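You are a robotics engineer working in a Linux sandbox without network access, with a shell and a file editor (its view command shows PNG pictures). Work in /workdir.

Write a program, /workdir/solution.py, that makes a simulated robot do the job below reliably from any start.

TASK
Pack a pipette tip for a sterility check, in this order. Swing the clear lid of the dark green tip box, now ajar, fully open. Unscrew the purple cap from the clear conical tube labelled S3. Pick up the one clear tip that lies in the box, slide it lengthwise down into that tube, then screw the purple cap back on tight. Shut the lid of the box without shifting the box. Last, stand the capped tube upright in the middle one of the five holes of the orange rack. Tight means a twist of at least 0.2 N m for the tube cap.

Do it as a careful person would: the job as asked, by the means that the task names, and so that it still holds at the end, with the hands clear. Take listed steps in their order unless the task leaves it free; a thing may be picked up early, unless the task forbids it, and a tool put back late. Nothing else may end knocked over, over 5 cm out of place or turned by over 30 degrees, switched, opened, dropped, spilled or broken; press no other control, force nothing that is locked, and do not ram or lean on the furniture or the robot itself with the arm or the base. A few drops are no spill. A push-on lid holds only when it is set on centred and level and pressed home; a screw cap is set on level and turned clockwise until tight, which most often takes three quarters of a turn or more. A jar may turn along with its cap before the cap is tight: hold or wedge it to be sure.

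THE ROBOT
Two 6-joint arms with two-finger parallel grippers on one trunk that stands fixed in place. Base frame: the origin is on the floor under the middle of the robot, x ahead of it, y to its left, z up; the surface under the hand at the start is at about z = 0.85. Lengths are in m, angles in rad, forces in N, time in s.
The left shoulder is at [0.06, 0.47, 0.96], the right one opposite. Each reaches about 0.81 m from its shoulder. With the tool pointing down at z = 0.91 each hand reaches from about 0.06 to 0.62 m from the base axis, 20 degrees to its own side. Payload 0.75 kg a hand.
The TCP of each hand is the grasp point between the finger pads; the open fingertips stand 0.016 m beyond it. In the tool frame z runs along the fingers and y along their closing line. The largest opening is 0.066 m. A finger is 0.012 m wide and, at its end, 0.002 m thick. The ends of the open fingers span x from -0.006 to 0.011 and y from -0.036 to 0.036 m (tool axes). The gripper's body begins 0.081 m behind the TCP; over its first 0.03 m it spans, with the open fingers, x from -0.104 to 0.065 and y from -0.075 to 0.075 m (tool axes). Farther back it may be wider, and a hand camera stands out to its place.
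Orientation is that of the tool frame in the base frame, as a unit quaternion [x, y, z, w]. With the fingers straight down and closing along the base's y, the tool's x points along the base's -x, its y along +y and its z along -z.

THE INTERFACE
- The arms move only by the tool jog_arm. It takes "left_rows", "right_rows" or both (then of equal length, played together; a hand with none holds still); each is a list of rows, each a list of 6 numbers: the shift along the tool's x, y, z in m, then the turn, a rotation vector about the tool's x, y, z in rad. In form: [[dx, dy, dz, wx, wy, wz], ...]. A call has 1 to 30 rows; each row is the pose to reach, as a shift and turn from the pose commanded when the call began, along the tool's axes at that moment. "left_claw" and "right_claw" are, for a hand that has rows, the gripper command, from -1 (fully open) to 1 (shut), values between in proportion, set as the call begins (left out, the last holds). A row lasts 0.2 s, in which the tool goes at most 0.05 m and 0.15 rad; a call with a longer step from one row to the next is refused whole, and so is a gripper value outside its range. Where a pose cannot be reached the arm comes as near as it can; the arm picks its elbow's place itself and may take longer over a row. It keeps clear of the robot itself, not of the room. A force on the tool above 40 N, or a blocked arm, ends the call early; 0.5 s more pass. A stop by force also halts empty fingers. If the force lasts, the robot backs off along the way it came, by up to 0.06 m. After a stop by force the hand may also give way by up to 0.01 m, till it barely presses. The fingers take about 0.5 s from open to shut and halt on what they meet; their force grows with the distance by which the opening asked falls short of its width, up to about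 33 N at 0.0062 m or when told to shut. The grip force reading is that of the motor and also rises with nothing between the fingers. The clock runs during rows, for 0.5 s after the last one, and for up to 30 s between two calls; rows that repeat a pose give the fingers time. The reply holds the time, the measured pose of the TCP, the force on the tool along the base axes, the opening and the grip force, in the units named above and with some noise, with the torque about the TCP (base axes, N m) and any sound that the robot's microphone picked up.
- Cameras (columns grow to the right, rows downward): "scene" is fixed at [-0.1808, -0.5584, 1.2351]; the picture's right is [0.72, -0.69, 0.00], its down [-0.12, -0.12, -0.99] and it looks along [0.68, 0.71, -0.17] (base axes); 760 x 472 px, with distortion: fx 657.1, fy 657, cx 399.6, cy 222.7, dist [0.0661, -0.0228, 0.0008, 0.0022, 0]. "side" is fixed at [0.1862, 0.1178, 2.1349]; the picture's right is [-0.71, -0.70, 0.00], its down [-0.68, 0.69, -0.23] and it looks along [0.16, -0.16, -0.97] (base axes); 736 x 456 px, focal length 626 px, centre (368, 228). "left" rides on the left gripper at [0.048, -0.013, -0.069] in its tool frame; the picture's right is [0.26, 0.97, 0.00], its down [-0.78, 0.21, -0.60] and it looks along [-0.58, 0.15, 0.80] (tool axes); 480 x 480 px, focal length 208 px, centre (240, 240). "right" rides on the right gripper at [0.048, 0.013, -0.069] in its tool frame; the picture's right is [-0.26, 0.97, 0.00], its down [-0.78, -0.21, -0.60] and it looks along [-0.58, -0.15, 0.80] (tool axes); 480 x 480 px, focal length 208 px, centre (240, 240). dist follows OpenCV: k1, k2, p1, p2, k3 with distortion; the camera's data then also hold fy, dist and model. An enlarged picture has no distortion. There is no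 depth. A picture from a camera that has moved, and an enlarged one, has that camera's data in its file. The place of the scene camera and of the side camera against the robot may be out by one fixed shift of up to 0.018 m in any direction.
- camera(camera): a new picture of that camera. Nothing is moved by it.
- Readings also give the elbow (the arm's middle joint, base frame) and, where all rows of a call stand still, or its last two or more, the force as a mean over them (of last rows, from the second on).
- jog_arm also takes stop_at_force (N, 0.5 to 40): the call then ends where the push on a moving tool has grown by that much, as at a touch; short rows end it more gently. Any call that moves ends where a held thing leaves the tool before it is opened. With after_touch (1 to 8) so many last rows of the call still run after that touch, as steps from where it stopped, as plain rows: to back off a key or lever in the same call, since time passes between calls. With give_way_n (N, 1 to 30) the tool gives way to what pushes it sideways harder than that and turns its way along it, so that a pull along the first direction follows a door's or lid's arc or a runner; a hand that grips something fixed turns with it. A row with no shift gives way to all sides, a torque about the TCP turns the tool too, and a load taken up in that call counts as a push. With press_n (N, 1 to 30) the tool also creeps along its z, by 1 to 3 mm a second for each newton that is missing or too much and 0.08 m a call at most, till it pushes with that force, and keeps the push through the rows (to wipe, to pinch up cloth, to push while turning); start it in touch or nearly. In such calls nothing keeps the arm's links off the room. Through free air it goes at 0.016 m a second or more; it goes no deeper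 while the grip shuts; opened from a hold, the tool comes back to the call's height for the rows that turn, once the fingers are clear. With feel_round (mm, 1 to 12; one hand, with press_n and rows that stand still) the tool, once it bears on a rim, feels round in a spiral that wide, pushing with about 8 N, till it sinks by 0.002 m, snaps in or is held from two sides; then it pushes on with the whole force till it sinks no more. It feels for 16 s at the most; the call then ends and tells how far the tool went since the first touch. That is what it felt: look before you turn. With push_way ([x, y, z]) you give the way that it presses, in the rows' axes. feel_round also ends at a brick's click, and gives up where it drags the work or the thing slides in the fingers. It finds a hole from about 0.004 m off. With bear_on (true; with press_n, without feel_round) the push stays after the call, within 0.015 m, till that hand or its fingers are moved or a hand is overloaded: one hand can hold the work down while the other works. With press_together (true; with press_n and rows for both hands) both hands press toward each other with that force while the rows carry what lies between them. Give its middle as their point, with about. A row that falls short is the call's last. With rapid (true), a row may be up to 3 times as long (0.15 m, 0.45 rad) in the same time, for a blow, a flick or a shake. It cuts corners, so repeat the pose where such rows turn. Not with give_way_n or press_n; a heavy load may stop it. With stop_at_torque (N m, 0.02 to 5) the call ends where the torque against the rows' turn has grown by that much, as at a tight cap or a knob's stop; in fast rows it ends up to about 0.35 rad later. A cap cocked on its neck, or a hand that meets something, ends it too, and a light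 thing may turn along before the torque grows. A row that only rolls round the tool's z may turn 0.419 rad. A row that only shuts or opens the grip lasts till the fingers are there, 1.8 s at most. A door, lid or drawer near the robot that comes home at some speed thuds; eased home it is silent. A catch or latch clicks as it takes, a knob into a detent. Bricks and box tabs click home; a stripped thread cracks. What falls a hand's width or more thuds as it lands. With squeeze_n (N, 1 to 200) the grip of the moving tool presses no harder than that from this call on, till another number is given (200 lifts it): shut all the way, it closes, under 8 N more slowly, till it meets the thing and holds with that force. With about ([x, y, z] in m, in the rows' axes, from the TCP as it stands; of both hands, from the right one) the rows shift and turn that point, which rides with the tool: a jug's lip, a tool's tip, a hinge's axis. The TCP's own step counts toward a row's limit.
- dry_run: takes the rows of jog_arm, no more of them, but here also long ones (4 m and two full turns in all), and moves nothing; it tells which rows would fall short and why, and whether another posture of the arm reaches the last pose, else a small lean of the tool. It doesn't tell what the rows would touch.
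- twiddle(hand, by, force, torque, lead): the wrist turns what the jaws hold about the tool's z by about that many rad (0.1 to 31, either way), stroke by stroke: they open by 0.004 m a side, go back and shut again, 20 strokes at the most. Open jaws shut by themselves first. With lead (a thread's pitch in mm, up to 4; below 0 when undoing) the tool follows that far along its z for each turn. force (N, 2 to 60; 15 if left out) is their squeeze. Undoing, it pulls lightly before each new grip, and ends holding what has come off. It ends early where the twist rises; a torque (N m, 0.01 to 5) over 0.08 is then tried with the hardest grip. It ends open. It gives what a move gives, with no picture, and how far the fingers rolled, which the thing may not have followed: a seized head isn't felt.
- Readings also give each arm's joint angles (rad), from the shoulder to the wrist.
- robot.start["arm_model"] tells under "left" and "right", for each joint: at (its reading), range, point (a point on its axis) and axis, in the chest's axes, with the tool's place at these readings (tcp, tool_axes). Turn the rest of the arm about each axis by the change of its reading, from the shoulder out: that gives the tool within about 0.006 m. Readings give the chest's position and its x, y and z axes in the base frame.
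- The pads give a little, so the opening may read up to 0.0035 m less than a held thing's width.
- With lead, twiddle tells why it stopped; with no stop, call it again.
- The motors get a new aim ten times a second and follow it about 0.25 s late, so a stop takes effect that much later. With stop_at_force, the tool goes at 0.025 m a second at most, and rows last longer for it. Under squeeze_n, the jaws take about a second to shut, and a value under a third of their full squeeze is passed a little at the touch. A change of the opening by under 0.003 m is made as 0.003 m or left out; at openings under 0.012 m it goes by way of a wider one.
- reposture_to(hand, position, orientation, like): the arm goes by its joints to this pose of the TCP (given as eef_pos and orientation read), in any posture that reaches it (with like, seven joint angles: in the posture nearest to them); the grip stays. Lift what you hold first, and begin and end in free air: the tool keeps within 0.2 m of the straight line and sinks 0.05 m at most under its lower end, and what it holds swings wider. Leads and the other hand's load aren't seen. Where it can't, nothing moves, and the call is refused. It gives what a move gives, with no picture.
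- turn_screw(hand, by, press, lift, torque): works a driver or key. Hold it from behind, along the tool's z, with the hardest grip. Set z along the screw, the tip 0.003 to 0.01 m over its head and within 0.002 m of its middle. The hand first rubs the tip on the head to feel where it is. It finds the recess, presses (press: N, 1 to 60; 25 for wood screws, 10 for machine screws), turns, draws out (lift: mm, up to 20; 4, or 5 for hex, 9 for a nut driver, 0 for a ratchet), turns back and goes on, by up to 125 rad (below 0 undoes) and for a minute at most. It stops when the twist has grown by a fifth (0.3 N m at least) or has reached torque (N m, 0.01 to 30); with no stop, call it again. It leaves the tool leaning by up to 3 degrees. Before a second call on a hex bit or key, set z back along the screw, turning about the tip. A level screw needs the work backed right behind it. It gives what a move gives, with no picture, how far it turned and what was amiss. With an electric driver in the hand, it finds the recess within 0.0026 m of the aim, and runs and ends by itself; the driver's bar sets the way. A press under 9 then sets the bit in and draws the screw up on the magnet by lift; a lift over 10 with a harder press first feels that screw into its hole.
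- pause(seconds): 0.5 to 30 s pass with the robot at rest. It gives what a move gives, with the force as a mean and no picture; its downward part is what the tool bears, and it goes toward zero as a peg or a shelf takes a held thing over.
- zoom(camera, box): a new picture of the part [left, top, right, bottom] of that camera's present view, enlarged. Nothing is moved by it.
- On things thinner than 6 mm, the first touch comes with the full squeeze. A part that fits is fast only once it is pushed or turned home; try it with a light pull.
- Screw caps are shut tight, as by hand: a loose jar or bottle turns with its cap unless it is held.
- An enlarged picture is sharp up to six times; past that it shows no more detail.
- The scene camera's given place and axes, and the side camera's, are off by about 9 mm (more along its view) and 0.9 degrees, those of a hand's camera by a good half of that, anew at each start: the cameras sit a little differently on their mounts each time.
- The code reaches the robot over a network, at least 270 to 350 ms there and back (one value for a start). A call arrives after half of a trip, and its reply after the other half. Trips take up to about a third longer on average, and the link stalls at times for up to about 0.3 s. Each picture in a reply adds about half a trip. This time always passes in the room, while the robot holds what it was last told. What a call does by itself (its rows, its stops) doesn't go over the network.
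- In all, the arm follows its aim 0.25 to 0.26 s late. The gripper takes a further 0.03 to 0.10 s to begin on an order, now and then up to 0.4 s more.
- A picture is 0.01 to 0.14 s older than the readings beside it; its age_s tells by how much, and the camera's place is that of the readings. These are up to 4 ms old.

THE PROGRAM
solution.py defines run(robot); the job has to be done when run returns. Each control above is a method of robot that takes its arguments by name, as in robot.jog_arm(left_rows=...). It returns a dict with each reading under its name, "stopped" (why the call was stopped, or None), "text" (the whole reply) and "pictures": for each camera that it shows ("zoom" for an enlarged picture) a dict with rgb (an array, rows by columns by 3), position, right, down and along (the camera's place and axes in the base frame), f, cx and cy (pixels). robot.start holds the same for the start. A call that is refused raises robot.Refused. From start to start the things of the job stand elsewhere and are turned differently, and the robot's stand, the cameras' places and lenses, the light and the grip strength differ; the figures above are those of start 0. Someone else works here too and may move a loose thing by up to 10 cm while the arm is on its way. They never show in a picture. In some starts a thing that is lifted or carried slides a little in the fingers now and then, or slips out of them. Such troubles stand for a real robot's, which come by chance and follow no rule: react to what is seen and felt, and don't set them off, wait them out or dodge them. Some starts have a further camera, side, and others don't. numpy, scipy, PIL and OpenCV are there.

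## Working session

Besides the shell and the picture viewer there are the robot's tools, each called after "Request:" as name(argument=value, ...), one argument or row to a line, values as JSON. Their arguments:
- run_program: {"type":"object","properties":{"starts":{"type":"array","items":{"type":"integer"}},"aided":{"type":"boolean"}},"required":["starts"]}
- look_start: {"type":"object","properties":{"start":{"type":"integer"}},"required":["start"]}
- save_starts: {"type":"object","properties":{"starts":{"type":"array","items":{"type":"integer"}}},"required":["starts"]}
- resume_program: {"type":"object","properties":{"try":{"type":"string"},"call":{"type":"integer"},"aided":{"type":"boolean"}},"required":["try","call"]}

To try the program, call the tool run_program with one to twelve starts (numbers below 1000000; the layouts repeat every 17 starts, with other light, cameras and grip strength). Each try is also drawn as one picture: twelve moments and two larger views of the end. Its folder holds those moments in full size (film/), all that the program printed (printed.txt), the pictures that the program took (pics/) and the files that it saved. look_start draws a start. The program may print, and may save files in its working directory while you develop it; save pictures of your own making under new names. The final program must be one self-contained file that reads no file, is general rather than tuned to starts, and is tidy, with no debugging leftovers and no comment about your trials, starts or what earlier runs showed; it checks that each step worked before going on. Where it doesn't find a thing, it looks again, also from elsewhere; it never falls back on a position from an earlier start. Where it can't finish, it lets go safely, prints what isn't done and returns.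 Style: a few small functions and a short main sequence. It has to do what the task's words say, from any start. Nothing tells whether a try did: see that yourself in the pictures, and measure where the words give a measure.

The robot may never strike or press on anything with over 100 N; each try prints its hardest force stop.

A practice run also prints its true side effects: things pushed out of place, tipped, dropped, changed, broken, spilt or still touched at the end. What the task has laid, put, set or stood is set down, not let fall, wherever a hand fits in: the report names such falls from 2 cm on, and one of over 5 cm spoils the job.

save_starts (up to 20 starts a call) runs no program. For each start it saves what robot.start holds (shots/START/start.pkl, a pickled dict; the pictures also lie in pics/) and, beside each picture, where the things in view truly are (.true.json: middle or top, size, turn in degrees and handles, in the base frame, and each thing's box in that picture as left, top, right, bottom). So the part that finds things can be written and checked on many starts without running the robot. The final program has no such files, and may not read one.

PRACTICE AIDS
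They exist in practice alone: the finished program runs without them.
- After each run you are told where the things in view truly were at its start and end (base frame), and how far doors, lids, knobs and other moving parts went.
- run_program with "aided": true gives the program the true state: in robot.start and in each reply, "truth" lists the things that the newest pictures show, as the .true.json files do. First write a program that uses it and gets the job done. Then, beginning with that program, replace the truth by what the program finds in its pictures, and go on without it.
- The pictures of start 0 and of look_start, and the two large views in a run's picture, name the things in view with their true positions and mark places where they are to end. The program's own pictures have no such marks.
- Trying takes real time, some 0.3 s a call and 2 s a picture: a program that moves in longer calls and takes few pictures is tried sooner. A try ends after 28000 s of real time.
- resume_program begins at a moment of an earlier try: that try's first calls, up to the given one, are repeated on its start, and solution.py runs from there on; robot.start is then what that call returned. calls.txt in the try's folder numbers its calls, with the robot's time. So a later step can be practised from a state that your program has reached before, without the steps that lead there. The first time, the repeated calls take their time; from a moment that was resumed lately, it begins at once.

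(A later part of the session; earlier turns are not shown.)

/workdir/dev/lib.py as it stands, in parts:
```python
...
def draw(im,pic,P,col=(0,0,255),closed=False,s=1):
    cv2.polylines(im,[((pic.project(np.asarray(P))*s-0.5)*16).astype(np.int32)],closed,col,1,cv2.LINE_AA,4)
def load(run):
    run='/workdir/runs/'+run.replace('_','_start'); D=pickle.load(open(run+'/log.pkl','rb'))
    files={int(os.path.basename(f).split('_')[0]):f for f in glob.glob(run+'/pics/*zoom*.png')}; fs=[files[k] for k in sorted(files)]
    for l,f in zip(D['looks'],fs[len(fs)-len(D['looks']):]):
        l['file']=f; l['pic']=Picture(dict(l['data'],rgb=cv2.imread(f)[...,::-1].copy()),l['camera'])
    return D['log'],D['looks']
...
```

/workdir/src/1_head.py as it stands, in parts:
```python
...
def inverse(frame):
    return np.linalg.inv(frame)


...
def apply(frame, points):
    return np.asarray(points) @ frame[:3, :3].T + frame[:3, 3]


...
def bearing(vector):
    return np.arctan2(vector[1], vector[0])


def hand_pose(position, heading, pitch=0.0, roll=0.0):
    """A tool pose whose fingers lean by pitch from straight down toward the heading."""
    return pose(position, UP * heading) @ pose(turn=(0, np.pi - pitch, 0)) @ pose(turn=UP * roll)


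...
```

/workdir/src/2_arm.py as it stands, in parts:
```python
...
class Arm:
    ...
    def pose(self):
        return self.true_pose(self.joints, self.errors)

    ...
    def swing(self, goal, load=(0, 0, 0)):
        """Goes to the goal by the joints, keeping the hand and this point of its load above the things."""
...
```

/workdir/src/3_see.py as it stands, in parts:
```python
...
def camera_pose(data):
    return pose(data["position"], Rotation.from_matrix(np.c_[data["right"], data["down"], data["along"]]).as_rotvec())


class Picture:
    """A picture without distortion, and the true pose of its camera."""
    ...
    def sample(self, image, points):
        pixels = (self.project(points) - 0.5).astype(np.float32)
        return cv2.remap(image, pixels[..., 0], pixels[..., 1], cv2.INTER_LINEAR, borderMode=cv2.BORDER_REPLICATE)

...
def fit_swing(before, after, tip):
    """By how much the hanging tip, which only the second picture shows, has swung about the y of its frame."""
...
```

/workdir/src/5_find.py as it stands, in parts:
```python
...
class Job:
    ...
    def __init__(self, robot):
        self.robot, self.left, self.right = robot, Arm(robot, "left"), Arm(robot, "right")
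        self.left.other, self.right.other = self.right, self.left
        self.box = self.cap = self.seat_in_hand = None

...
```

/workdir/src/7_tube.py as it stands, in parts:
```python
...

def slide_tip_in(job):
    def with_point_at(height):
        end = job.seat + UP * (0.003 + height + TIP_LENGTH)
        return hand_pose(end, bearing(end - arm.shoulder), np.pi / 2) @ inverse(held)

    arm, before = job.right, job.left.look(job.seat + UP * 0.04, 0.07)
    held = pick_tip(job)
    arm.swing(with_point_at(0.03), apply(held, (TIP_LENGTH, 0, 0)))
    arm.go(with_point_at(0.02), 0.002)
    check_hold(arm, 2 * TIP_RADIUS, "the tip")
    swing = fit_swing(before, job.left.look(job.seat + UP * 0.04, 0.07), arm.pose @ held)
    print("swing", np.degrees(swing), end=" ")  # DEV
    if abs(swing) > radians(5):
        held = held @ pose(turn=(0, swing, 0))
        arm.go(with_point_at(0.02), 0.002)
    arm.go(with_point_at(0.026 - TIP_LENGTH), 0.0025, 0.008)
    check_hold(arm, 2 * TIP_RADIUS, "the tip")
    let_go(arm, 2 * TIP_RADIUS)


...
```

```bash
cd /workdir && ls runs | tail -4 && ls old && cat > solution.py <<'E'
import numpy as np, pickle
def run(robot):
    s=robot.start
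    print({k:v for k,v in s.items() if k.startswith(('left','right','clock'))})
    for t in s.get('truth',[]):
        if t['name'] in('sample tube','fresh pipette tip','tube cap','tip box','tip box lid'): print(t)
    for c in('scene','side','left','right'):
        try:
            r=robot.camera(camera=c)
            for t in r.get('truth',[]):
                if t['name'] in('sample tube','fresh pipette tip'): print(c,t)
        except robot.Refused as e: print(c,e)
    p=s['pictures'].get('scene') or robot.camera(camera='scene')['pictures']['scene']
    v=np.array([0.325,-0.06,0.99])-p['position']; u=np.array([v@p['right'],v@p['down']])/(v@p['along'])*p['f']+(p['cx'],p['cy'])
    for h in(130,60): robot.zoom(camera='scene',box=[int(max(0,u[0]-h)),int(max(0,u[1]-h)),int(u[0]+h),int(u[1]+h)])
E
cd dev && python3 tr.py 031_247317 186 213 tip,tube
```

```text
030_start78849
030_start957444
031_start247317
031_start643983
6_job.py
6_zcap.py
7_rack.py
final_029.py
final_030.py
src_016
src_023
src_026
src_028
src_030
186 jog_ar r t=319 rows=6 p=[ 0.4494 -0.1518  0.9548] op=0.0087 F=[9 7 3] Tz=0.03 q6=-0.93 tip[0.45, -0.194, 0.944] y13.0 t94 tube[0.324, -0.06, 0.907] y34.0 t1
187 jog_ar r t=322 rows=9 p=[ 0.4486 -0.1521  0.9962] op=0.0087 F=[-5 -3 -4] Tz=0.00 q6=-0.93 tip[0.449, -0.195, 0.985] y13.0 t94 tube[0.324, -0.06, 0.907] y34.0 t1
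     miss [-0.9 -0.2  1.4]
188 repost r t=323 rows=0 p=[ 0.4331 -0.1648  1.106 ] op=0.0087 F=[ 5  6 -1] Tz=-0.02 q6=-0.93 tip[0.436, -0.206, 1.089] y23.0 t101 tube[0.324, -0.06, 0.907] y34.0 t1
188 refused
189 repost r t=326 rows=0 p=[ 0.4083 -0.0679  1.1148] op=0.0087 F=[12 12  5] Tz=-0.04 q6=-0.47 tip[0.422, -0.094, 1.076] y32.0 t144 tube[0.324, -0.06, 0.907] y34.0 t1
189 refused
190 repost r t=328 rows=0 p=[ 0.3564 -0.0584  1.1391] op=0.0087 F=[ 7 12  2] Tz=-0.08 q6=-0.22 tip[0.381, -0.071, 1.098] y33.0 t166 tube[0.324, -0.06, 0.907] y33.0 t1
191 repost r t=329 rows=0 p=[ 0.285  -0.0867  1.1682] op=0.0087 F=[7 9 2] Tz=0.02 q6=-0.02 tip[0.313, -0.08, 1.132] y36.0 t162 tube[0.324, -0.06, 0.907] y33.0 t1
192 repost r t=331 rows=0 p=[ 0.3005 -0.059   1.0756] op=0.0087 F=[-1 -1  4] Tz=-0.04 q6=-0.01 tip[0.325, -0.059, 1.035] y37.0 t174 tube[0.324, -0.06, 0.907] y33.0 t1
193 jog_ar r t=332 rows=1 p=[ 0.301  -0.0588  1.0747] op=0.0087 F=[2 0 1] Tz=0.04 q6=-0.02 tip[0.326, -0.059, 1.034] y37.0 t174 tube[0.324, -0.06, 0.907] y33.0 t1
194 jog_ar r t=334 rows=4 p=[ 0.3    -0.0596  1.0653] op=0.0087 F=[-2  0 -3] Tz=-0.04 q6=-0.02 tip[0.325, -0.06, 1.025] y37.0 t174 tube[0.324, -0.06, 0.907] y33.0 t1
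     miss [-1.  -0.7 -0.1]
195 zoom
196 jog_ar r t=338 rows=14 p=[ 0.3004 -0.0585  0.9847] op=0.0087 F=[ 2  1 -4] Tz=0.10 q6=-0.02 tip[0.327, -0.059, 0.944] y36.0 t174 tube[0.324, -0.06, 0.907] y33.0 t1
     miss [ 1.6 -0.6  1.1]
197 jog_ar r t=340 rows=6 p=[ 0.2991 -0.0576  0.9846] op=0.0266 F=[ 0  2 -2] Tz=-0.11 q6=-0.02 tip[0.325, -0.064, 0.9] y36.0 t175 tube[0.324, -0.06, 0.907] y33.0 t1
198 jog_ar r t=342 rows=7 p=[ 0.2709 -0.1039  0.9995] op=0.0266 F=[-1  3  7] Tz=-0.13 q6=-0.02 tip[0.325, -0.064, 0.9] y36.0 t175 tube[0.324, -0.06, 0.907] y33.0 t1
     miss [0.6 0.6 6.8]
199 jog_ar r t=345 rows=6 p=[ 0.2708 -0.1041  0.9992] op=0.0657 F=[0 1 2] Tz=-0.01 q6=-0.02 tip[0.325, -0.064, 0.9] y36.0 t175 tube[0.324, -0.06, 0.907] y33.0 t1
200 repost r t=346 rows=0 p=[ 0.2329 -0.1643  1.1973] op=0.0657 F=[ 1  6 -4] Tz=-0.10 q6=-0.02 tip[0.325, -0.064, 0.9] y36.0 t175 tube[0.324, -0.06, 0.907] y33.0 t1
201 repost r t=350 rows=0 p=[ 0.3133 -0.0682  1.0857] op=0.0657 F=[ -6 -12  -7] Tz=0.05 q6=2.86 tip[0.325, -0.064, 0.9] y36.0 t175 tube[0.324, -0.06, 0.907] y33.0 t1
202 repost r t=351 rows=0 p=[ 0.3218 -0.0557  0.9999] op=0.0657 F=[ 0 -3  3] Tz=-0.04 q6=2.86 tip[0.325, -0.064, 0.9] y36.0 t175 tube[0.324, -0.06, 0.907] y33.0 t1
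203 jog_ar r t=352 rows=1 p=[ 0.3218 -0.0555  0.9994] op=0.0657 F=[-2 -3 -3] Tz=0.10 q6=2.86 tip[0.325, -0.064, 0.9] y36.0 t175 tube[0.324, -0.06, 0.907] y33.0 t1
204 zoom
205 repost r t=354 rows=0 p=[ 0.3158 -0.0642  1.0679] op=0.0657 F=[ 3  5 -4] Tz=-0.03 q6=2.86 tip[0.325, -0.064, 0.9] y36.0 t175 tube[0.324, -0.06, 0.907] y33.0 t1
206 repost r t=355 rows=0 p=[ 0.3176 -0.0629  1.058 ] op=0.0657 F=[ -7 -12  -6] Tz=0.01 q6=2.86 tip[0.325, -0.064, 0.9] y36.0 t175 tube[0.324, -0.06, 0.907] y33.0 t1
207 repost r t=356 rows=0 p=[ 0.3228 -0.0554  1.0018] op=0.0657 F=[1 1 5] Tz=-0.01 q6=2.86 tip[0.325, -0.064, 0.9] y36.0 t175 tube[0.324, -0.06, 0.907] y33.0 t1
208 jog_ar r t=357 rows=1 p=[ 0.3225 -0.0556  1.0006] op=0.0657 F=[3 5 0] Tz=0.01 q6=2.86 tip[0.325, -0.064, 0.9] y36.0 t175 tube[0.324, -0.06, 0.907] y33.0 t1
209 zoom
210 repost r t=359 rows=0 p=[ 0.3174 -0.0623  1.0581] op=0.0657 F=[ 0  3 -6] Tz=0.04 q6=2.86 tip[0.325, -0.064, 0.9] y36.0 t175 tube[0.324, -0.06, 0.907] y33.0 t1
211 repost r t=362 rows=0 p=[ 0.2653 -0.4098  1.1612] op=0.0657 F=[ 1  2 -8] Tz=0.01 q6=0.02 tip[0.325, -0.064, 0.9] y36.0 t175 tube[0.324, -0.06, 0.907] y33.0 t1
212 jog_ar r t=363 rows=1 p=[ 0.2652 -0.4101  1.1614] op=0.0657 F=[-1  0 -2] Tz=-0.02 q6=0.02 tip[0.325, -0.064, 0.9] y36.0 t175 tube[0.324, -0.06, 0.907] y33.0 t1
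213 pause r t=364 rows=0 p=[ 0.2652 -0.4101  1.1615] op=0.0657 F=[ 0  0 -2] Tz=0.01 q6=0.02 tip[0.325, -0.064, 0.9] y36.0 t175 tube[0.324, -0.06, 0.907] y33.0 t1
```

Request:
resume_program(
  try="030_start247317",
  call=194,
  aided=true,
)

```text
start 247317: the program ran to its end; ended at 342 s after 7 calls; force stops 0; side effects: sample is still touched; tip box tip6 is still touched; picture: runs/032_start247317/film.png
truly, at the start (base frame, m): tip box lid middle [0.487, -0.15, 0.972], turned to 29.8 degrees (shut 0.0, open 115.0); sample tube middle [0.325, -0.061, 0.906], turned 28.0 degrees; fresh pipette tip middle [0.449, -0.194, 0.943], turned 8.0 degrees; tube rack hole 3 top [0.513, 0.11, 0.854], turned -90.0 degrees; tube cap middle [0.325, -0.061, 0.96], turned 28.0 degrees; tip box middle [0.47, -0.15, 0.895], turned -90.0 degrees; dispensing stand middle [0.46, 0.725, 0.98], turned -90.0 degrees; pipette plunger middle [0.64, -0.45, 1.096], slid to -0.0 (shut 0.0, open 0.014)
truly, at the end (base frame, m): tip box lid middle [0.563, -0.15, 0.963], turned to 115.0 degrees (shut 0.0, open 115.0); sample tube middle [0.327, -0.058, 0.907], turned 36.0 degrees; fresh pipette tip middle [0.333, -0.05, 0.978], turned 32.0 degrees; tube rack hole 3 top [0.513, 0.11, 0.854], turned -90.0 degrees; tube cap middle [0.336, -0.201, 0.856], turned 89.0 degrees; tip box middle [0.471, -0.15, 0.895], turned -90.0 degrees; tube rack middle [0.513, 0.11, 0.877], turned -90.0 degrees; sample pot cap middle [0.619, -0.096, 0.901], turned -90.0 degrees; sample pot middle [0.619, -0.096, 0.877], turned -90.0 degrees; glass vial middle [0.67, -0.011, 0.943], turned -77.0 degrees; glass vial middle [0.67, 0.005, 0.943], turned -64.0 degrees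; glass vial middle [0.67, 0.021, 0.943], turned -101.0 degrees; glass vial middle [0.67, 0.037, 0.943], turned -88.0 degrees; glass vial middle [0.67, 0.054, 0.943], turned -75.0 degrees; glass vial middle [0.67, 0.07, 0.943], turned -62.0 degrees; glass vial middle [0.67, 0.086, 0.943], turned -99.0 degrees
truly, parts that move: tip box lid turns from 0 (shut) to 115 (open) degrees: 29.8 at the start, 29.8 to 115 on the way, 115 at the end; pipette plunger slides from 0 (shut) to 14 (open) mm: -0 at the start, -0 to -0 on the way, -0 at the end; tip drawer slides from 0 (shut) to 380 (open) mm: 0 at the start, 0 to 0 on the way, 0 at the end
': 31.2, 'left_joint angles': [1.077, 0.592, 0.0, 1.92, -0.042, -0.866, 0.117], 'left_elbow': [0.1631, 0.2789, 1.176], 'right_eef_pos': [0.3002, -0.0553, 0.9898], 'right_orientation': [-0.315, 0.496, 0.4, 0.703], 'right_ft_force': [-2.2, -2.9, 3.7], 'right_torque': [0.39, -0.22, -0.18], 'right_opening': 0.0057, 'right_gripper_force': 12.7, 'right_joint angles': [1.021, 0.433, 0.0, 2.335, -0.059, -1.51, -0.026], 'right_elbow': [0.154, -0.317, 1.2069], "right joints allow a turn about the tool's z of": [2.967, -2.967]}
{'name': 'tip box lid', 'centre': [0.563, -0.15, 0.963], 'handles': [[0.559, -0.15, 1.02]], 'moves': 'turns', 'axis': [0.0, 1.0, 0.0], 'pivot': [0.521, -0.15, 0.927], 'now': 115.0, 'shut_open': [0.0, 115.0]}
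{'name': 'sample tube', 'centre': [0.327, -0.058, 0.907], 'size': [0.029, 0.028, 0.113], 'yaw': 36.0, 'tilt': 2, 'foot_top_z': [0.85, 0.964]}
{'name': 'fresh pipette tip', 'centre': [0.333, -0.05, 0.978], 'size': [0.01, 0.01, 0.088], 'yaw': 32.0, 'tilt': 152, 'foot_top_z': [0.936, 1.019]}
{'name': 'tube cap', 'centre': [0.336, -0.201, 0.856], 'size': [0.035, 0.035, 0.012], 'yaw': 89.0, 'tilt': 0, 'foot_top_z': [0.85, 0.862]}
{'name': 'tip box', 'centre': [0.471, -0.15, 0.895], 'size': [0.128, 0.092, 0.09], 'yaw': -90.0, 'tilt': 0, 'foot_top_z': [0.85, 0.94]}
scene {'name': 'sample tube', 'centre': [0.327, -0.058, 0.907], 'size': [0.029, 0.028, 0.113], 'yaw': 36.0, 'tilt': 2, 'foot_top_z': [0.85, 0.964]}
scene {'name': 'fresh pipette tip', 'centre': [0.333, -0.05, 0.978], 'size': [0.01, 0.01, 0.088], 'yaw': 32.0, 'tilt': 152, 'foot_top_z': [0.936, 1.019]}
side {'name': 'sample tube', 'centre': [0.327, -0.058, 0.907], 'size': [0.029, 0.028, 0.113], 'yaw': 36.0, 'tilt': 2, 'foot_top_z': [0.85, 0.964]}
side {'name': 'fresh pipette tip', 'centre': [0.333, -0.05, 0.978], 'size': [0.01, 0.01, 0.088], 'yaw': 32.0, 'tilt': 152, 'foot_top_z': [0.936, 1.019]}
left {'name': 'sample tube', 'centre': [0.327, -0.058, 0.907], 'size': [0.029, 0.028, 0.113], 'yaw': 36.0, 'tilt': 2, 'foot_top_z': [0.85, 0.964]}
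left {'name': 'fresh pipette tip', 'centre': [0.333, -0.05, 0.978], 'size': [0.01, 0.01, 0.088], 'yaw': 32.0, 'tilt': 152, 'foot_top_z': [0.936, 1.019]}
right {'name': 'sample tube', 'centre': [0.327, -0.058, 0.907], 'size': [0.029, 0.028, 0.113], 'yaw': 36.0, 'tilt': 2, 'foot_top_z': [0.85, 0.964]}
right {'name': 'fresh pipette tip', 'centre': [0.333, -0.05, 0.978], 'size': [0.01, 0.01, 0.088], 'yaw': 32.0, 'tilt': 152, 'foot_top_z': [0.936, 1.019]}
```

```bash
cd /workdir/runs/032_start247317 && head -c 900 printed.txt; echo; ls pics | tail -14; python3 - <<'E'
import cv2,glob,numpy as np
fs=sorted(glob.glob('pics/*zoom.png'))[-2:]+[sorted(glob.glob('pics/*left.png'))[-1],sorted(glob.glob('pics/*right.png'))[-1]]
ims=[cv2.resize(cv2.imread(f),(700,700),interpolation=cv2.INTER_CUBIC) for f in fs]
cv2.imwrite('/workdir/v/a.png',np.vstack([np.hstack(ims[:2]),np.hstack(ims[2:])]))
E
```

```text
{'clock': 338.4, 'left_eef_pos': [0.3354, -0.0548, 0.9185], 'left_orientation': [0.356, 0.641, -0.384, 0.561], 'left_ft_force': [0.5, 1.3, -1.1], 'left_torque': [-0.17, 0.13, 0.0], 'left_opening': 0.0251, 'left_gripper_force': 31.2, 'left_joint angles': [1.077, 0.592, 0.0, 1.92, -0.042, -0.866, 0.117], 'left_elbow': [0.1631, 0.2789, 1.176], 'right_eef_pos': [0.3002, -0.0553, 0.9898], 'right_orientation': [-0.315, 0.496, 0.4, 0.703], 'right_ft_force': [-2.2, -2.9, 3.7], 'right_torque': [0.39, -0.22, -0.18], 'right_opening': 0.0057, 'right_gripper_force': 12.7, 'right_joint angles': [1.021, 0.433, 0.0, 2.335, -0.059, -1.51, -0.026], 'right_elbow': [0.154, -0.317, 1.2069], "right joints allow a turn about the tool's z of": [2.967, -2.967]}
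{'name': 'tip box lid', 'centre': [0.563, -0.15, 0.963], 'handles': [[0.559, -0.15, 1.02]], 'moves': 'turns', 'axis': [0.0, 1.0, 0.0], 'pivot': [0.521, -
233_scene.json
233_scene.png
234_side.json
234_side.png
235_left.json
235_left.png
236_right.json
236_right.png
237_scene.json
237_scene.png
238_zoom.json
238_zoom.png
239_zoom.json
239_zoom.png
```

View /workdir/v/a.png

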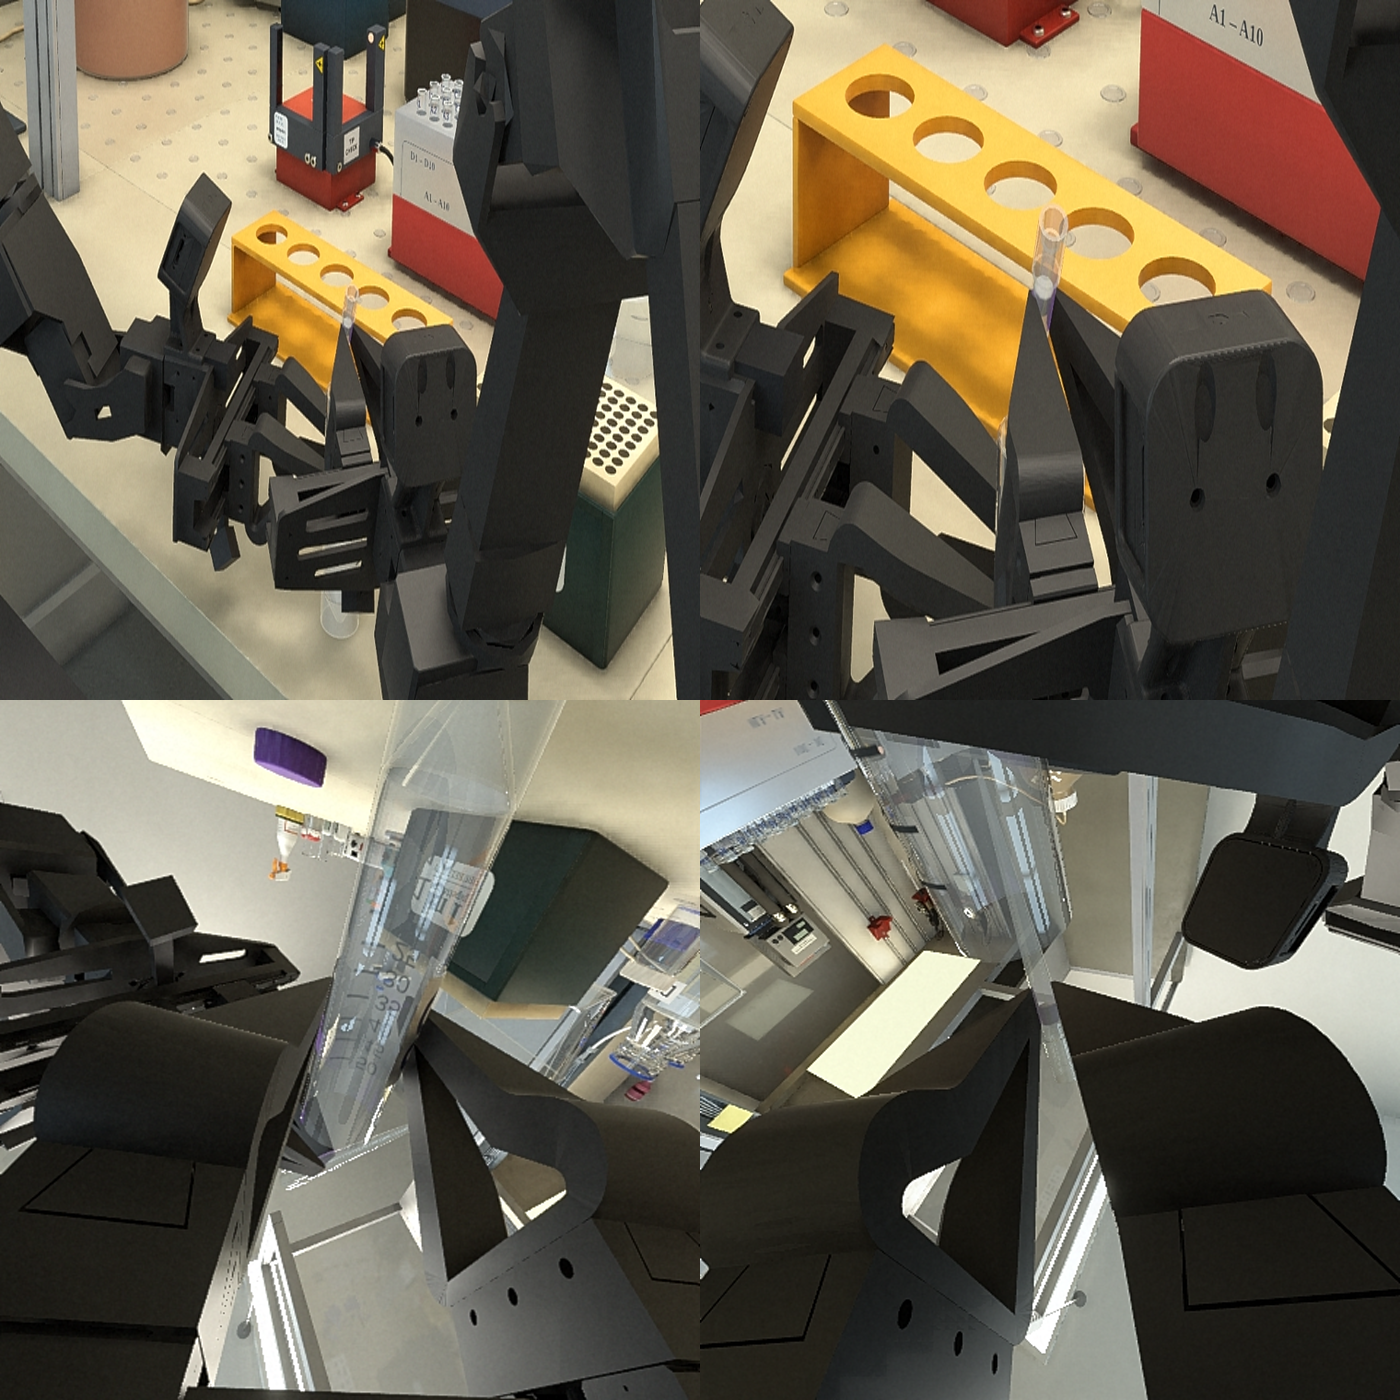

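```bash
cd /workdir && cat > solution.py <<'E'
def run(robot):
    s=robot.start
    print({k:v for k,v in s.items() if k.startswith(('right_e','right_or','right_j','clock'))})
    for t in robot.camera(camera='scene').get('truth',[]):
        if t['name'] in('sample tube','fresh pipette tip'): print(t)
E
cd dev && cat > t42.py <<'E'
from lib import *
log,looks=load('031_247317')
L=[l for l in looks if l['tag'][-1]=='slide_tip_in']; b,a=L
def pic(f,like):
    data=json.load(open(f[:-4]+'.json')); data['rgb']=cv2.imread(f)[...,::-1].copy()
    return Picture(data,like['camera']@inverse(camera_pose(like['data']))@camera_pose(data))
hand=a['other']; seat=apply(a['tool'],a['job']['seat_in_hand'])
end=seat+UP*(0.003+0.02+TIP_LENGTH); tip=hand_pose(end,bearing(end-np.array([0.06,-0.47,0.96])),np.pi/2)
def profile(before,after,tip):
    angles,shaft=np.radians(np.arange(-30,30.5,0.5)),np.linspace((0.03,0,0),(0.075,0,0),40)
    points=np.array([apply(tip@pose(turn=(0,angle,0)),shaft) for angle in angles])
    change=np.subtract(*(np.log(p.sample(p.smooth[...,2],points)+20) for p in(after,before)))
    along=ndimage.gaussian_filter1d(np.minimum(abs(change-np.median(change)),0.1).mean(1),2)
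    return along,along-ndimage.grey_opening(along,25),points
d='/workdir/runs/030_start247317/pics/'; ims=[]
for B,A in [(b['pic'],a['pic']),(pic(d+'202_zoom.png',b),pic(d+'231_zoom.png',a)),(pic(d+'253_zoom.png',b),pic(d+'281_zoom.png',a))]:
    al,r,P=profile(B,A,tip); print(np.degrees(fit_swing(B,A,tip))); print((al[::4]*1000).round().astype(int)); print((r[::4]*1000).round().astype(int))
    im=cv2.resize(A.rgb[...,::-1],None,fx=1.1,fy=1.1,interpolation=cv2.INTER_CUBIC)
    for k in(0,20,40,80,100,120): draw(im,A,P[k][[0,-1]],(0,0,255) if k<60 else (0,200,0),s=1.1)
    df=cv2.resize(np.clip(128+3*(A.smooth-B.smooth),0,255).astype(np.uint8)[...,::-1],None,fx=1.1,fy=1.1); ims.append(np.vstack([im,df]))
cv2.imwrite('/workdir/v/a.png',np.hstack(ims))
E
python3 t42.py
```

```text
0.0
[ 7  9 10  8  6  6  6  7  7  7  9 21 41 54 42 29 29 31 36 42 48 56 66 76 75 68 59 49 40 28 22]
[ 0  2  2  1  0  0  0  0  0  0  0  0 12 26 14  1  0  0  0  0  0  4 14 24 23 16  7  0  0  0  0]
13.0
[19 19 17 12  7 10 14 17 18 17 28 42 37 43 36 36 42 47 52 58 68 86 86 73 61 52 41 38 45 46 43]
[ 7  7  5  0  0  0  0  1  1  0  0  8  2  8  1  0  0  0  0  3 13 31 31 18  6  0  0  0  7  8  5]
12.5
[21 22 13  9  6  7 10 12 13 21 36 45 33 34 31 33 37 43 48 55 69 88 84 72 60 49 40 41 49 50 46]
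[12 13  4  0  0  0  0  0  0  0  5 14  2  3  0  0  0  0  0  3 18 36 33 21  8  0  0  0  8  9  5]
```

Request:
resume_program(
  try="030_start247317",
  call=191,
  aided=true,
)

```text
start 247317: the program ran to its end; ended at 331 s after 1 calls; force stops 0; side effects: sample is still touched; tip box tip6 is still touched; picture: runs/033_start247317/film.png
truly, at the start (base frame, m): tip box lid middle [0.487, -0.15, 0.972], turned to 29.8 degrees (shut 0.0, open 115.0); sample tube middle [0.325, -0.061, 0.906], turned 28.0 degrees; fresh pipette tip middle [0.449, -0.194, 0.943], turned 8.0 degrees; tube rack hole 3 top [0.513, 0.11, 0.854], turned -90.0 degrees; tube cap middle [0.325, -0.061, 0.96], turned 28.0 degrees; tip box middle [0.47, -0.15, 0.895], turned -90.0 degrees; dispensing stand middle [0.46, 0.725, 0.98], turned -90.0 degrees; pipette plunger middle [0.64, -0.45, 1.096], slid to -0.0 (shut 0.0, open 0.014)
truly, at the end (base frame, m): tip box lid middle [0.563, -0.15, 0.963], turned to 115.0 degrees (shut 0.0, open 115.0); sample tube middle [0.326, -0.058, 0.907], turned 35.0 degrees; fresh pipette tip middle [0.326, -0.059, 1.027], turned 39.0 degrees; tube cap middle [0.336, -0.201, 0.856], turned 89.0 degrees; tip box middle [0.471, -0.15, 0.895], turned -90.0 degrees; tube rack middle [0.513, 0.11, 0.877], turned -90.0 degrees; sample pot cap middle [0.619, -0.096, 0.901], turned -90.0 degrees; sample pot middle [0.619, -0.096, 0.877], turned -90.0 degrees; glass vial middle [0.67, -0.011, 0.943], turned -77.0 degrees; glass vial middle [0.67, 0.005, 0.943], turned -64.0 degrees; glass vial middle [0.67, 0.021, 0.943], turned -101.0 degrees; glass vial middle [0.67, 0.037, 0.943], turned -88.0 degrees; glass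 vial middle [0.67, 0.054, 0.943], turned -75.0 degrees; glass vial middle [0.67, 0.07, 0.943], turned -62.0 degrees; glass vial middle [0.67, 0.086, 0.943], turned -99.0 degrees; glass vial middle [0.691, 0.037, 0.943], turned -85.0 degrees
truly, parts that move: tip box lid turns from 0 (shut) to 115 (open) degrees: 29.8 at the start, 29.8 to 115 on the way, 115 at the end; pipette plunger slides from 0 (shut) to 14 (open) mm: -0 at the start, -0 to -0 on the way, -0 at the end; tip drawer slides from 0 (shut) to 380 (open) mm: 0 at the start, 0 to 0 on the way, 0 at the end
{'clock': 330.0, 'right_eef_pos': [0.3017, -0.0573, 1.0661], 'right_orientation': [-0.378, 0.592, 0.341, 0.625], 'right_joint angles': [1.021, -0.021, 0.0, 2.313, -0.073, -0.735, -0.016], 'right_elbow': [0.0881, -0.4249, 1.2609]}
{'name': 'sample tube', 'centre': [0.326, -0.058, 0.907], 'size': [0.029, 0.028, 0.113], 'yaw': 35.0, 'tilt': 1, 'foot_top_z': [0.85, 0.963]}
{'name': 'fresh pipette tip', 'centre': [0.326, -0.059, 1.027], 'size': [0.01, 0.01, 0.088], 'yaw': 39.0, 'tilt': 177, 'foot_top_z': [0.983, 1.071]}
```

Request:
resume_program(
  try="030_start247317",
  call=192,
  aided=true,
)

```text
start 247317: the program ran to its end; ended at 333 s after 1 calls; force stops 0; side effects: sample is still touched; tip box tip6 is still touched; picture: runs/034_start247317/film.png
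truly, at the start (base frame, m): tip box lid middle [0.487, -0.15, 0.972], turned to 29.8 degrees (shut 0.0, open 115.0); sample tube middle [0.325, -0.061, 0.906], turned 28.0 degrees; fresh pipette tip middle [0.449, -0.194, 0.943], turned 8.0 degrees; tube rack hole 3 top [0.513, 0.11, 0.854], turned -90.0 degrees; tube cap middle [0.325, -0.061, 0.96], turned 28.0 degrees; tip box middle [0.47, -0.15, 0.895], turned -90.0 degrees; dispensing stand middle [0.46, 0.725, 0.98], turned -90.0 degrees; pipette plunger middle [0.64, -0.45, 1.096], slid to -0.0 (shut 0.0, open 0.014)
truly, at the end (base frame, m): tip box lid middle [0.563, -0.15, 0.963], turned to 115.0 degrees (shut 0.0, open 115.0); sample tube middle [0.326, -0.058, 0.907], turned 35.0 degrees; fresh pipette tip middle [0.333, -0.048, 1.027], turned 38.0 degrees; tube cap middle [0.336, -0.201, 0.856], turned 89.0 degrees; tip box middle [0.471, -0.15, 0.895], turned -90.0 degrees; tube rack middle [0.513, 0.11, 0.877], turned -90.0 degrees; sample pot cap middle [0.619, -0.096, 0.901], turned -90.0 degrees; sample pot middle [0.619, -0.096, 0.877], turned -90.0 degrees; glass vial middle [0.67, -0.011, 0.943], turned -77.0 degrees; glass vial middle [0.67, 0.005, 0.943], turned -64.0 degrees; glass vial middle [0.67, 0.021, 0.943], turned -101.0 degrees; glass vial middle [0.67, 0.037, 0.943], turned -88.0 degrees; glass vial middle [0.67, 0.054, 0.943], turned -75.0 degrees; glass vial middle [0.67, 0.07, 0.943], turned -62.0 degrees; glass vial middle [0.67, 0.086, 0.943], turned -99.0 degrees; glass vial middle [0.67, 0.102, 0.943], turned -86.0 degrees
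truly, parts that move: tip box lid turns from 0 (shut) to 115 (open) degrees: 29.8 at the start, 29.8 to 115 on the way, 115 at the end; pipette plunger slides from 0 (shut) to 14 (open) mm: -0 at the start, -0 to -0 on the way, -0 at the end
{'clock': 332.4, 'right_eef_pos': [0.3005, -0.0544, 1.0608], 'right_orientation': [-0.322, 0.505, 0.393, 0.698], 'right_joint angles': [1.023, 0.173, 0.0, 2.332, -0.061, -1.22, -0.019], 'right_elbow': [0.117, -0.376, 1.2449]}
{'name': 'sample tube', 'centre': [0.326, -0.058, 0.907], 'size': [0.029, 0.028, 0.113], 'yaw': 35.0, 'tilt': 1, 'foot_top_z': [0.85, 0.963]}
{'name': 'fresh pipette tip', 'centre': [0.333, -0.048, 1.027], 'size': [0.01, 0.01, 0.088], 'yaw': 38.0, 'tilt': 161, 'foot_top_z': [0.983, 1.07]}
```

View /workdir/v/a.png

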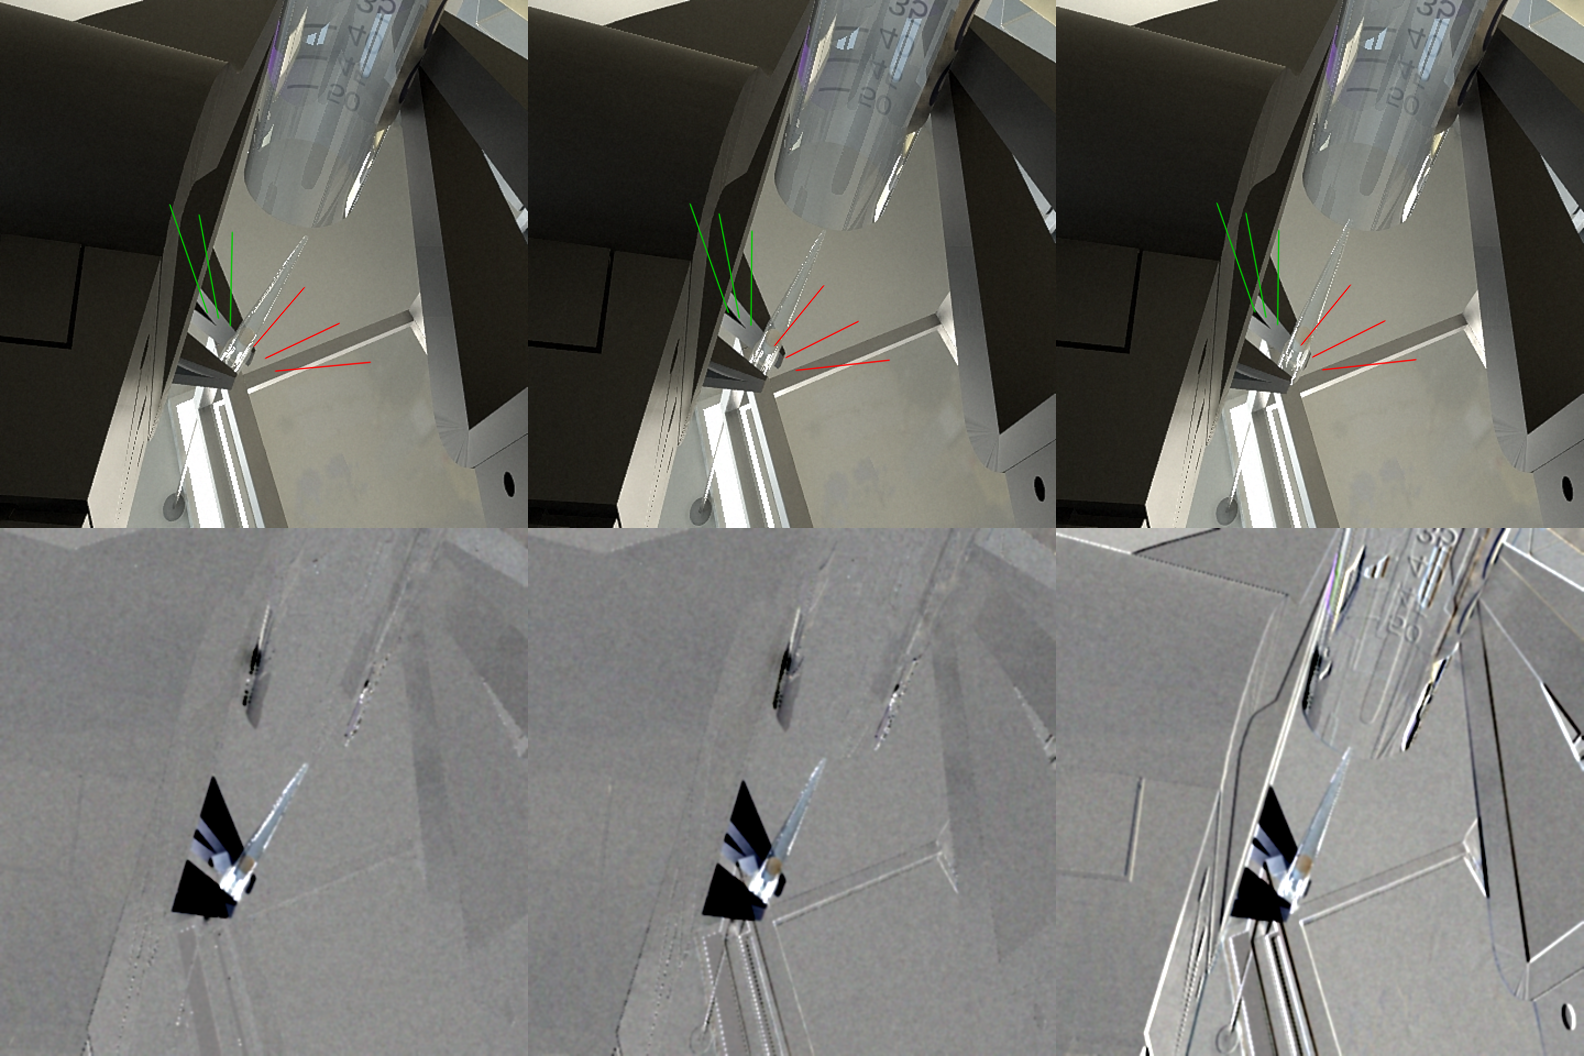

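```bash
cd /workdir/dev && cat > t43.py <<'E'
from lib import *
SH=np.array([0.06,-0.47,0.96]); out=[]
def pic(f,like):
    data=json.load(open(f[:-4]+'.json')); data['rgb']=cv2.imread(f)[...,::-1].copy()
    return Picture(data,like['camera']@inverse(camera_pose(like['data']))@camera_pose(data))
for d in sorted(glob.glob('/workdir/runs/0[123]?_*/log.pkl')):
    run=d.split('/')[-2].replace('start','')
    try: log,looks=load(run)
    except Exception as e: continue
    L=[l for l in looks if l['tag'][-1]=='slide_tip_in']
    for b,a in zip(L,L[1:]):
        if 'pic' not in a or 'pic' not in b or a['job'].get('seat_in_hand') is None: continue
        seat=apply(a['tool'],a['job']['seat_in_hand']); hand=a['other']
        if np.linalg.norm((hand[:3,3]-seat)[:2])>0.04 or np.linalg.norm((b['other'][:3,3]-seat)[:2])<0.04: continue
        end=seat+UP*(0.003+0.02+TIP_LENGTH); tip=hand_pose(end,bearing(end-SH),np.pi/2)
        t=a['truth'].get('fresh pipette tip'); tr=None
        if t and t['centre'][2]>1.0: tr=(180-t['tilt'],round(float((np.array(t['centre'])-a['truth']['sample tube']['centre'])@tip[:3,2])*1000,1))
        out.append((run,(b['pic'].data,b['camera']),(a['pic'].data,a['camera']),tip,tr,hand))
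        if run=='031_247317':
            D='/workdir/runs/030_start247317/pics/'
            for x,y in(('202','231'),('253','281'),('303','332')):
                B,A=pic(D+x+'_zoom.png',b),pic(D+y+'_zoom.png',a); out.append(('030_'+y,(B.data,B.camera),(A.data,A.camera),tip,None,hand))
pickle.dump(out,open('/tmp/swing.pkl','wb')); print(len(out))
for run,b,a,tip,tr,hand in out: print(run,np.degrees(fit_swing(Picture(*b),Picture(*a),tip)).round(1),tr,end=' | ')
E
python3 t43.py
```

```text
52
023_201 -2.5 None | 023_405 -2.0 None | 023_406 -1.0 None | 023_410 2.0 None | 023_415 -3.5 None | 023_416 -6.5 None | 023_417 -2.5 None | 023_418 -2.0 None | 023_419 -2.5 None | 023_420 -1.0 None | 023_421 -3.5 None | 023_422 -3.0 None | 025_440 -1.0 None | 025_441 0.0 None | 025_442 0.0 None | 025_443 -1.0 None | 025_444 -4.0 None | 025_445 0.0 None | 025_446 -4.0 None | 025_447 -11.5 None | 025_448 -2.0 None | 025_449 -3.0 None | 025_456 -1.5 None | 025_473 -2.5 None | 026_402 1.0 (4, 0.0) | 026_450 0.0 (3, 2.2) | 026_451 0.0 (3, 1.3) | 026_452 -2.5 (3, 3.1) | 026_454 -3.5 (3, 1.4) | 026_455 -3.0 (3, -0.0) | 026_457 0.0 (2, -0.4) | 026_458 -1.5 (3, -0.4) | 026_460 -3.0 (2, 0.0) | 026_462 -0.5 (4, 1.8) | 027_454 -2.5 (3, 0.0) | 027_474 0.0 (3, -0.4) | 027_475 -1.0 (4, -1.3) | 027_476 -1.5 (4, 1.3) | 027_477 -3.0 (2, 0.0) | 027_478 -3.5 (3, 1.4) | 027_479 0.5 (4, -0.9) | 027_480 -2.0 (0, -1.8) | 028_476 -4.0 (5, 2.2) | 028_479 2.0 (2, -0.5) | 028_481 -3.5 (3, 3.4) | 028_482 -3.0 (2, 1.9) | 028_483 0.0 (4, -0.5) | 031_247317 0.0 (7, 0.5) | 030_231 13.0 None | 030_281 12.5 None | 030_332 12.5 None | 031_643983 1.5 (1, -2.2) | 
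```

```bash
cd /workdir/dev && cat > t44.py <<'E'
from lib import *
D=pickle.load(open('/tmp/swing.pkl','rb')); ims=[]; ims2=[]
for run,b,a,tip,tr,hand in D:
    B,A=Picture(*b),Picture(*a)
    # rectified onto the swing plane: columns across (tip z), rows along (tip x)
    x,z=np.meshgrid(np.linspace(0,0.1,200),np.linspace(-0.035,0.035,140),indexing='ij'); P=apply(tip,np.stack([x,0*x,z],-1))
    sa,sb=A.sample(A.smooth,P),B.sample(B.smooth,P)
    df=np.clip(128+300*(np.log(sa+20)-np.log(sb+20)),0,255).astype(np.uint8)[...,::-1].copy(); cv2.putText(df,run[2:],(2,195),0,0.4,(0,0,255),1); ims.append(df)
while len(ims)%11: ims.append(ims[0]*0)
cv2.imwrite('/workdir/v/a.png',np.vstack([np.hstack(ims[i:i+11]) for i in range(0,len(ims),11)]))
E
python3 t44.py
```

```text
(no output)
```

View /workdir/v/a.png

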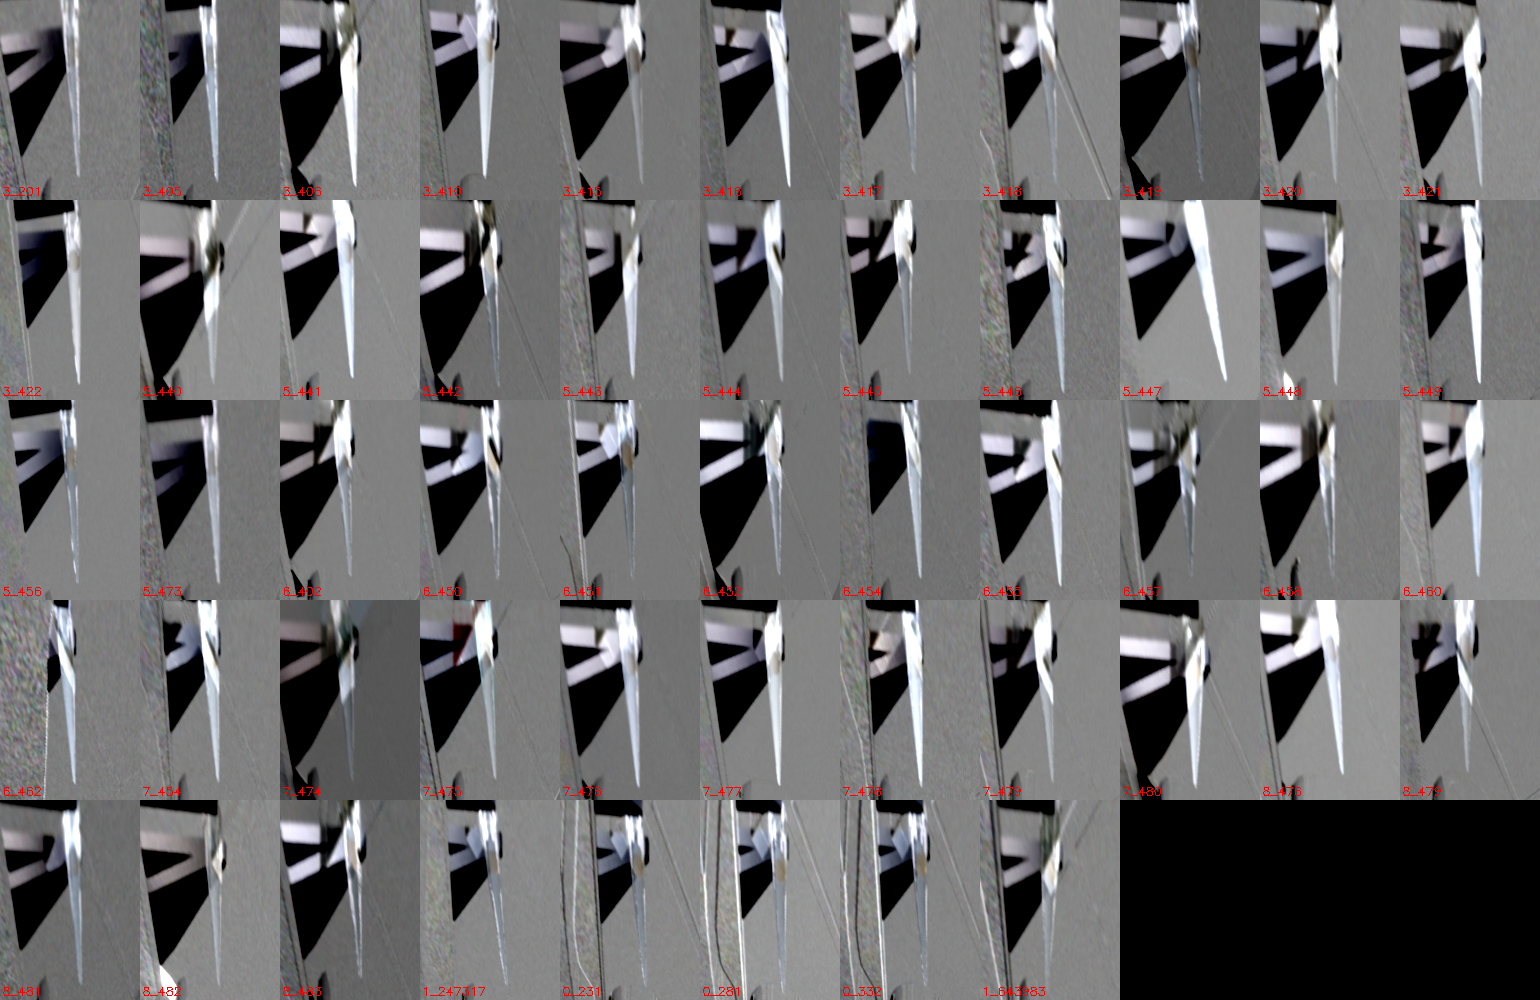

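```bash
cd /workdir/dev && cat > t45.py <<'E'
from lib import *
D=pickle.load(open('/tmp/swing.pkl','rb')); D=[(r,Picture(*b),Picture(*a),tip,tr) for r,b,a,tip,tr,h in D]
def prof(B,A,tip,lo,hi,top,q,clip):
    angles,shaft=np.radians(np.arange(-30,top+.1,0.5)),np.linspace((lo,0,0),(hi,0,0),40)
    points=np.array([apply(tip@pose(turn=(0,angle,0)),shaft) for angle in angles])
    change=np.subtract(*(np.log(p.sample(p.smooth[...,2],points)+20) for p in(A,B)))
    c=ndimage.gaussian_filter1d(np.clip(change-np.median(change),0,clip),2,axis=0)
    along=c.mean(1) if q is None else np.percentile(c,q,axis=1)
    return angles,along-ndimage.grey_opening(along,25)
for cfg in [(0.03,0.075,30,None,0.1),(0.04,0.08,15,None,0.1),(0.04,0.08,15,50,0.1),(0.04,0.08,15,35,0.1),(0.045,0.08,15,50,0.2),(0.04,0.08,30,50,0.1),(0.04,0.075,15,50,0.15)]:
    R=[]
    for r,B,A,tip,tr in D:
        a,g=prof(B,A,tip,*cfg); k=g.argmax(); R.append((np.degrees(a[k]),g[k],g[abs(a-a[k])>radians(6)].max()))
    R=np.array(R); print(cfg,'true',np.sort(R[:,1])[:5].round(3),'false',np.sort(R[:,2])[-5:].round(3),'ratio',np.sort(R[:,2]/R[:,1])[-3:].round(2),'range',R[:,0].min(),R[:,0].max())
    if cfg==(0.04,0.08,15,50,0.1): print([(d[0][4:],x) for d,x in zip(D,R[:,0].round(1).tolist())])
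E
python3 t45.py
```

```text
(0.03, 0.075, 30, None, 0.1) true [0.017 0.019 0.021 0.022 0.034] false [0.02  0.021 0.024 0.025 0.026] ratio [0.54 0.57 0.6 ] range -11.5 3.0000000000000004
(0.04, 0.08, 15, None, 0.1) true [0.019 0.023 0.024 0.025 0.039] false [0.014 0.016 0.016 0.019 0.022] ratio [0.56 0.7  0.84] range -11.5 2.0
(0.04, 0.08, 15, 50, 0.1) true [0.02  0.023 0.024 0.026 0.04 ] false [0.009 0.009 0.01  0.012 0.019] ratio [0.38 0.39 0.61] range -11.5 2.5
[('201', -3.0), ('405', -2.0), ('406', -1.0), ('410', 2.0), ('415', -3.5), ('416', -6.5), ('417', 0.5), ('418', -1.5), ('419', -2.0), ('420', -0.5), ('421', -3.5), ('422', -3.0), ('440', 0.0), ('441', 0.5), ('442', -3.5), ('443', -0.5), ('444', -4.0), ('445', 2.0), ('446', -4.5), ('447', -11.5), ('448', -2.5), ('449', -3.0), ('456', -1.5), ('473', -2.5), ('402', 1.5), ('450', -0.5), ('451', -2.0), ('452', -2.5), ('454', -3.5), ('455', -3.0), ('457', 2.5), ('458', 2.5), ('460', -3.0), ('462', -0.5), ('454', -2.0), ('474', 1.5), ('475', -0.5), ('476', -2.0), ('477', -3.0), ('478', -3.5), ('479', 0.5), ('480', -2.5), ('476', -3.5), ('479', 2.0), ('481', -3.5), ('482', -2.5), ('483', -1.5), ('247317', -4.0), ('231', -4.5), ('281', -4.0), ('332', -5.5), ('643983', 1.5)]
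(0.04, 0.08, 15, 35, 0.1) true [0.017 0.02  0.02  0.023 0.026] false [0.006 0.007 0.008 0.009 0.013] ratio [0.25 0.33 0.57] range -11.5 2.0
(0.045, 0.08, 15, 50, 0.2) true [0.024 0.027 0.03  0.033 0.035] false [0.01  0.014 0.02  0.023 0.034] ratio [0.29 0.62 0.78] range -11.5 11.5
(0.04, 0.08, 30, 50, 0.1) true [0.02  0.023 0.023 0.026 0.04 ] false [0.01  0.01  0.012 0.014 0.02 ] ratio [0.38 0.4  0.62] range -11.5 2.5
(0.04, 0.075, 15, 50, 0.15) true [0.021 0.024 0.026 0.029 0.05 ] false [0.011 0.012 0.013 0.014 0.025] ratio [0.42 0.42 0.69] range -11.5 3.0000000000000004
```

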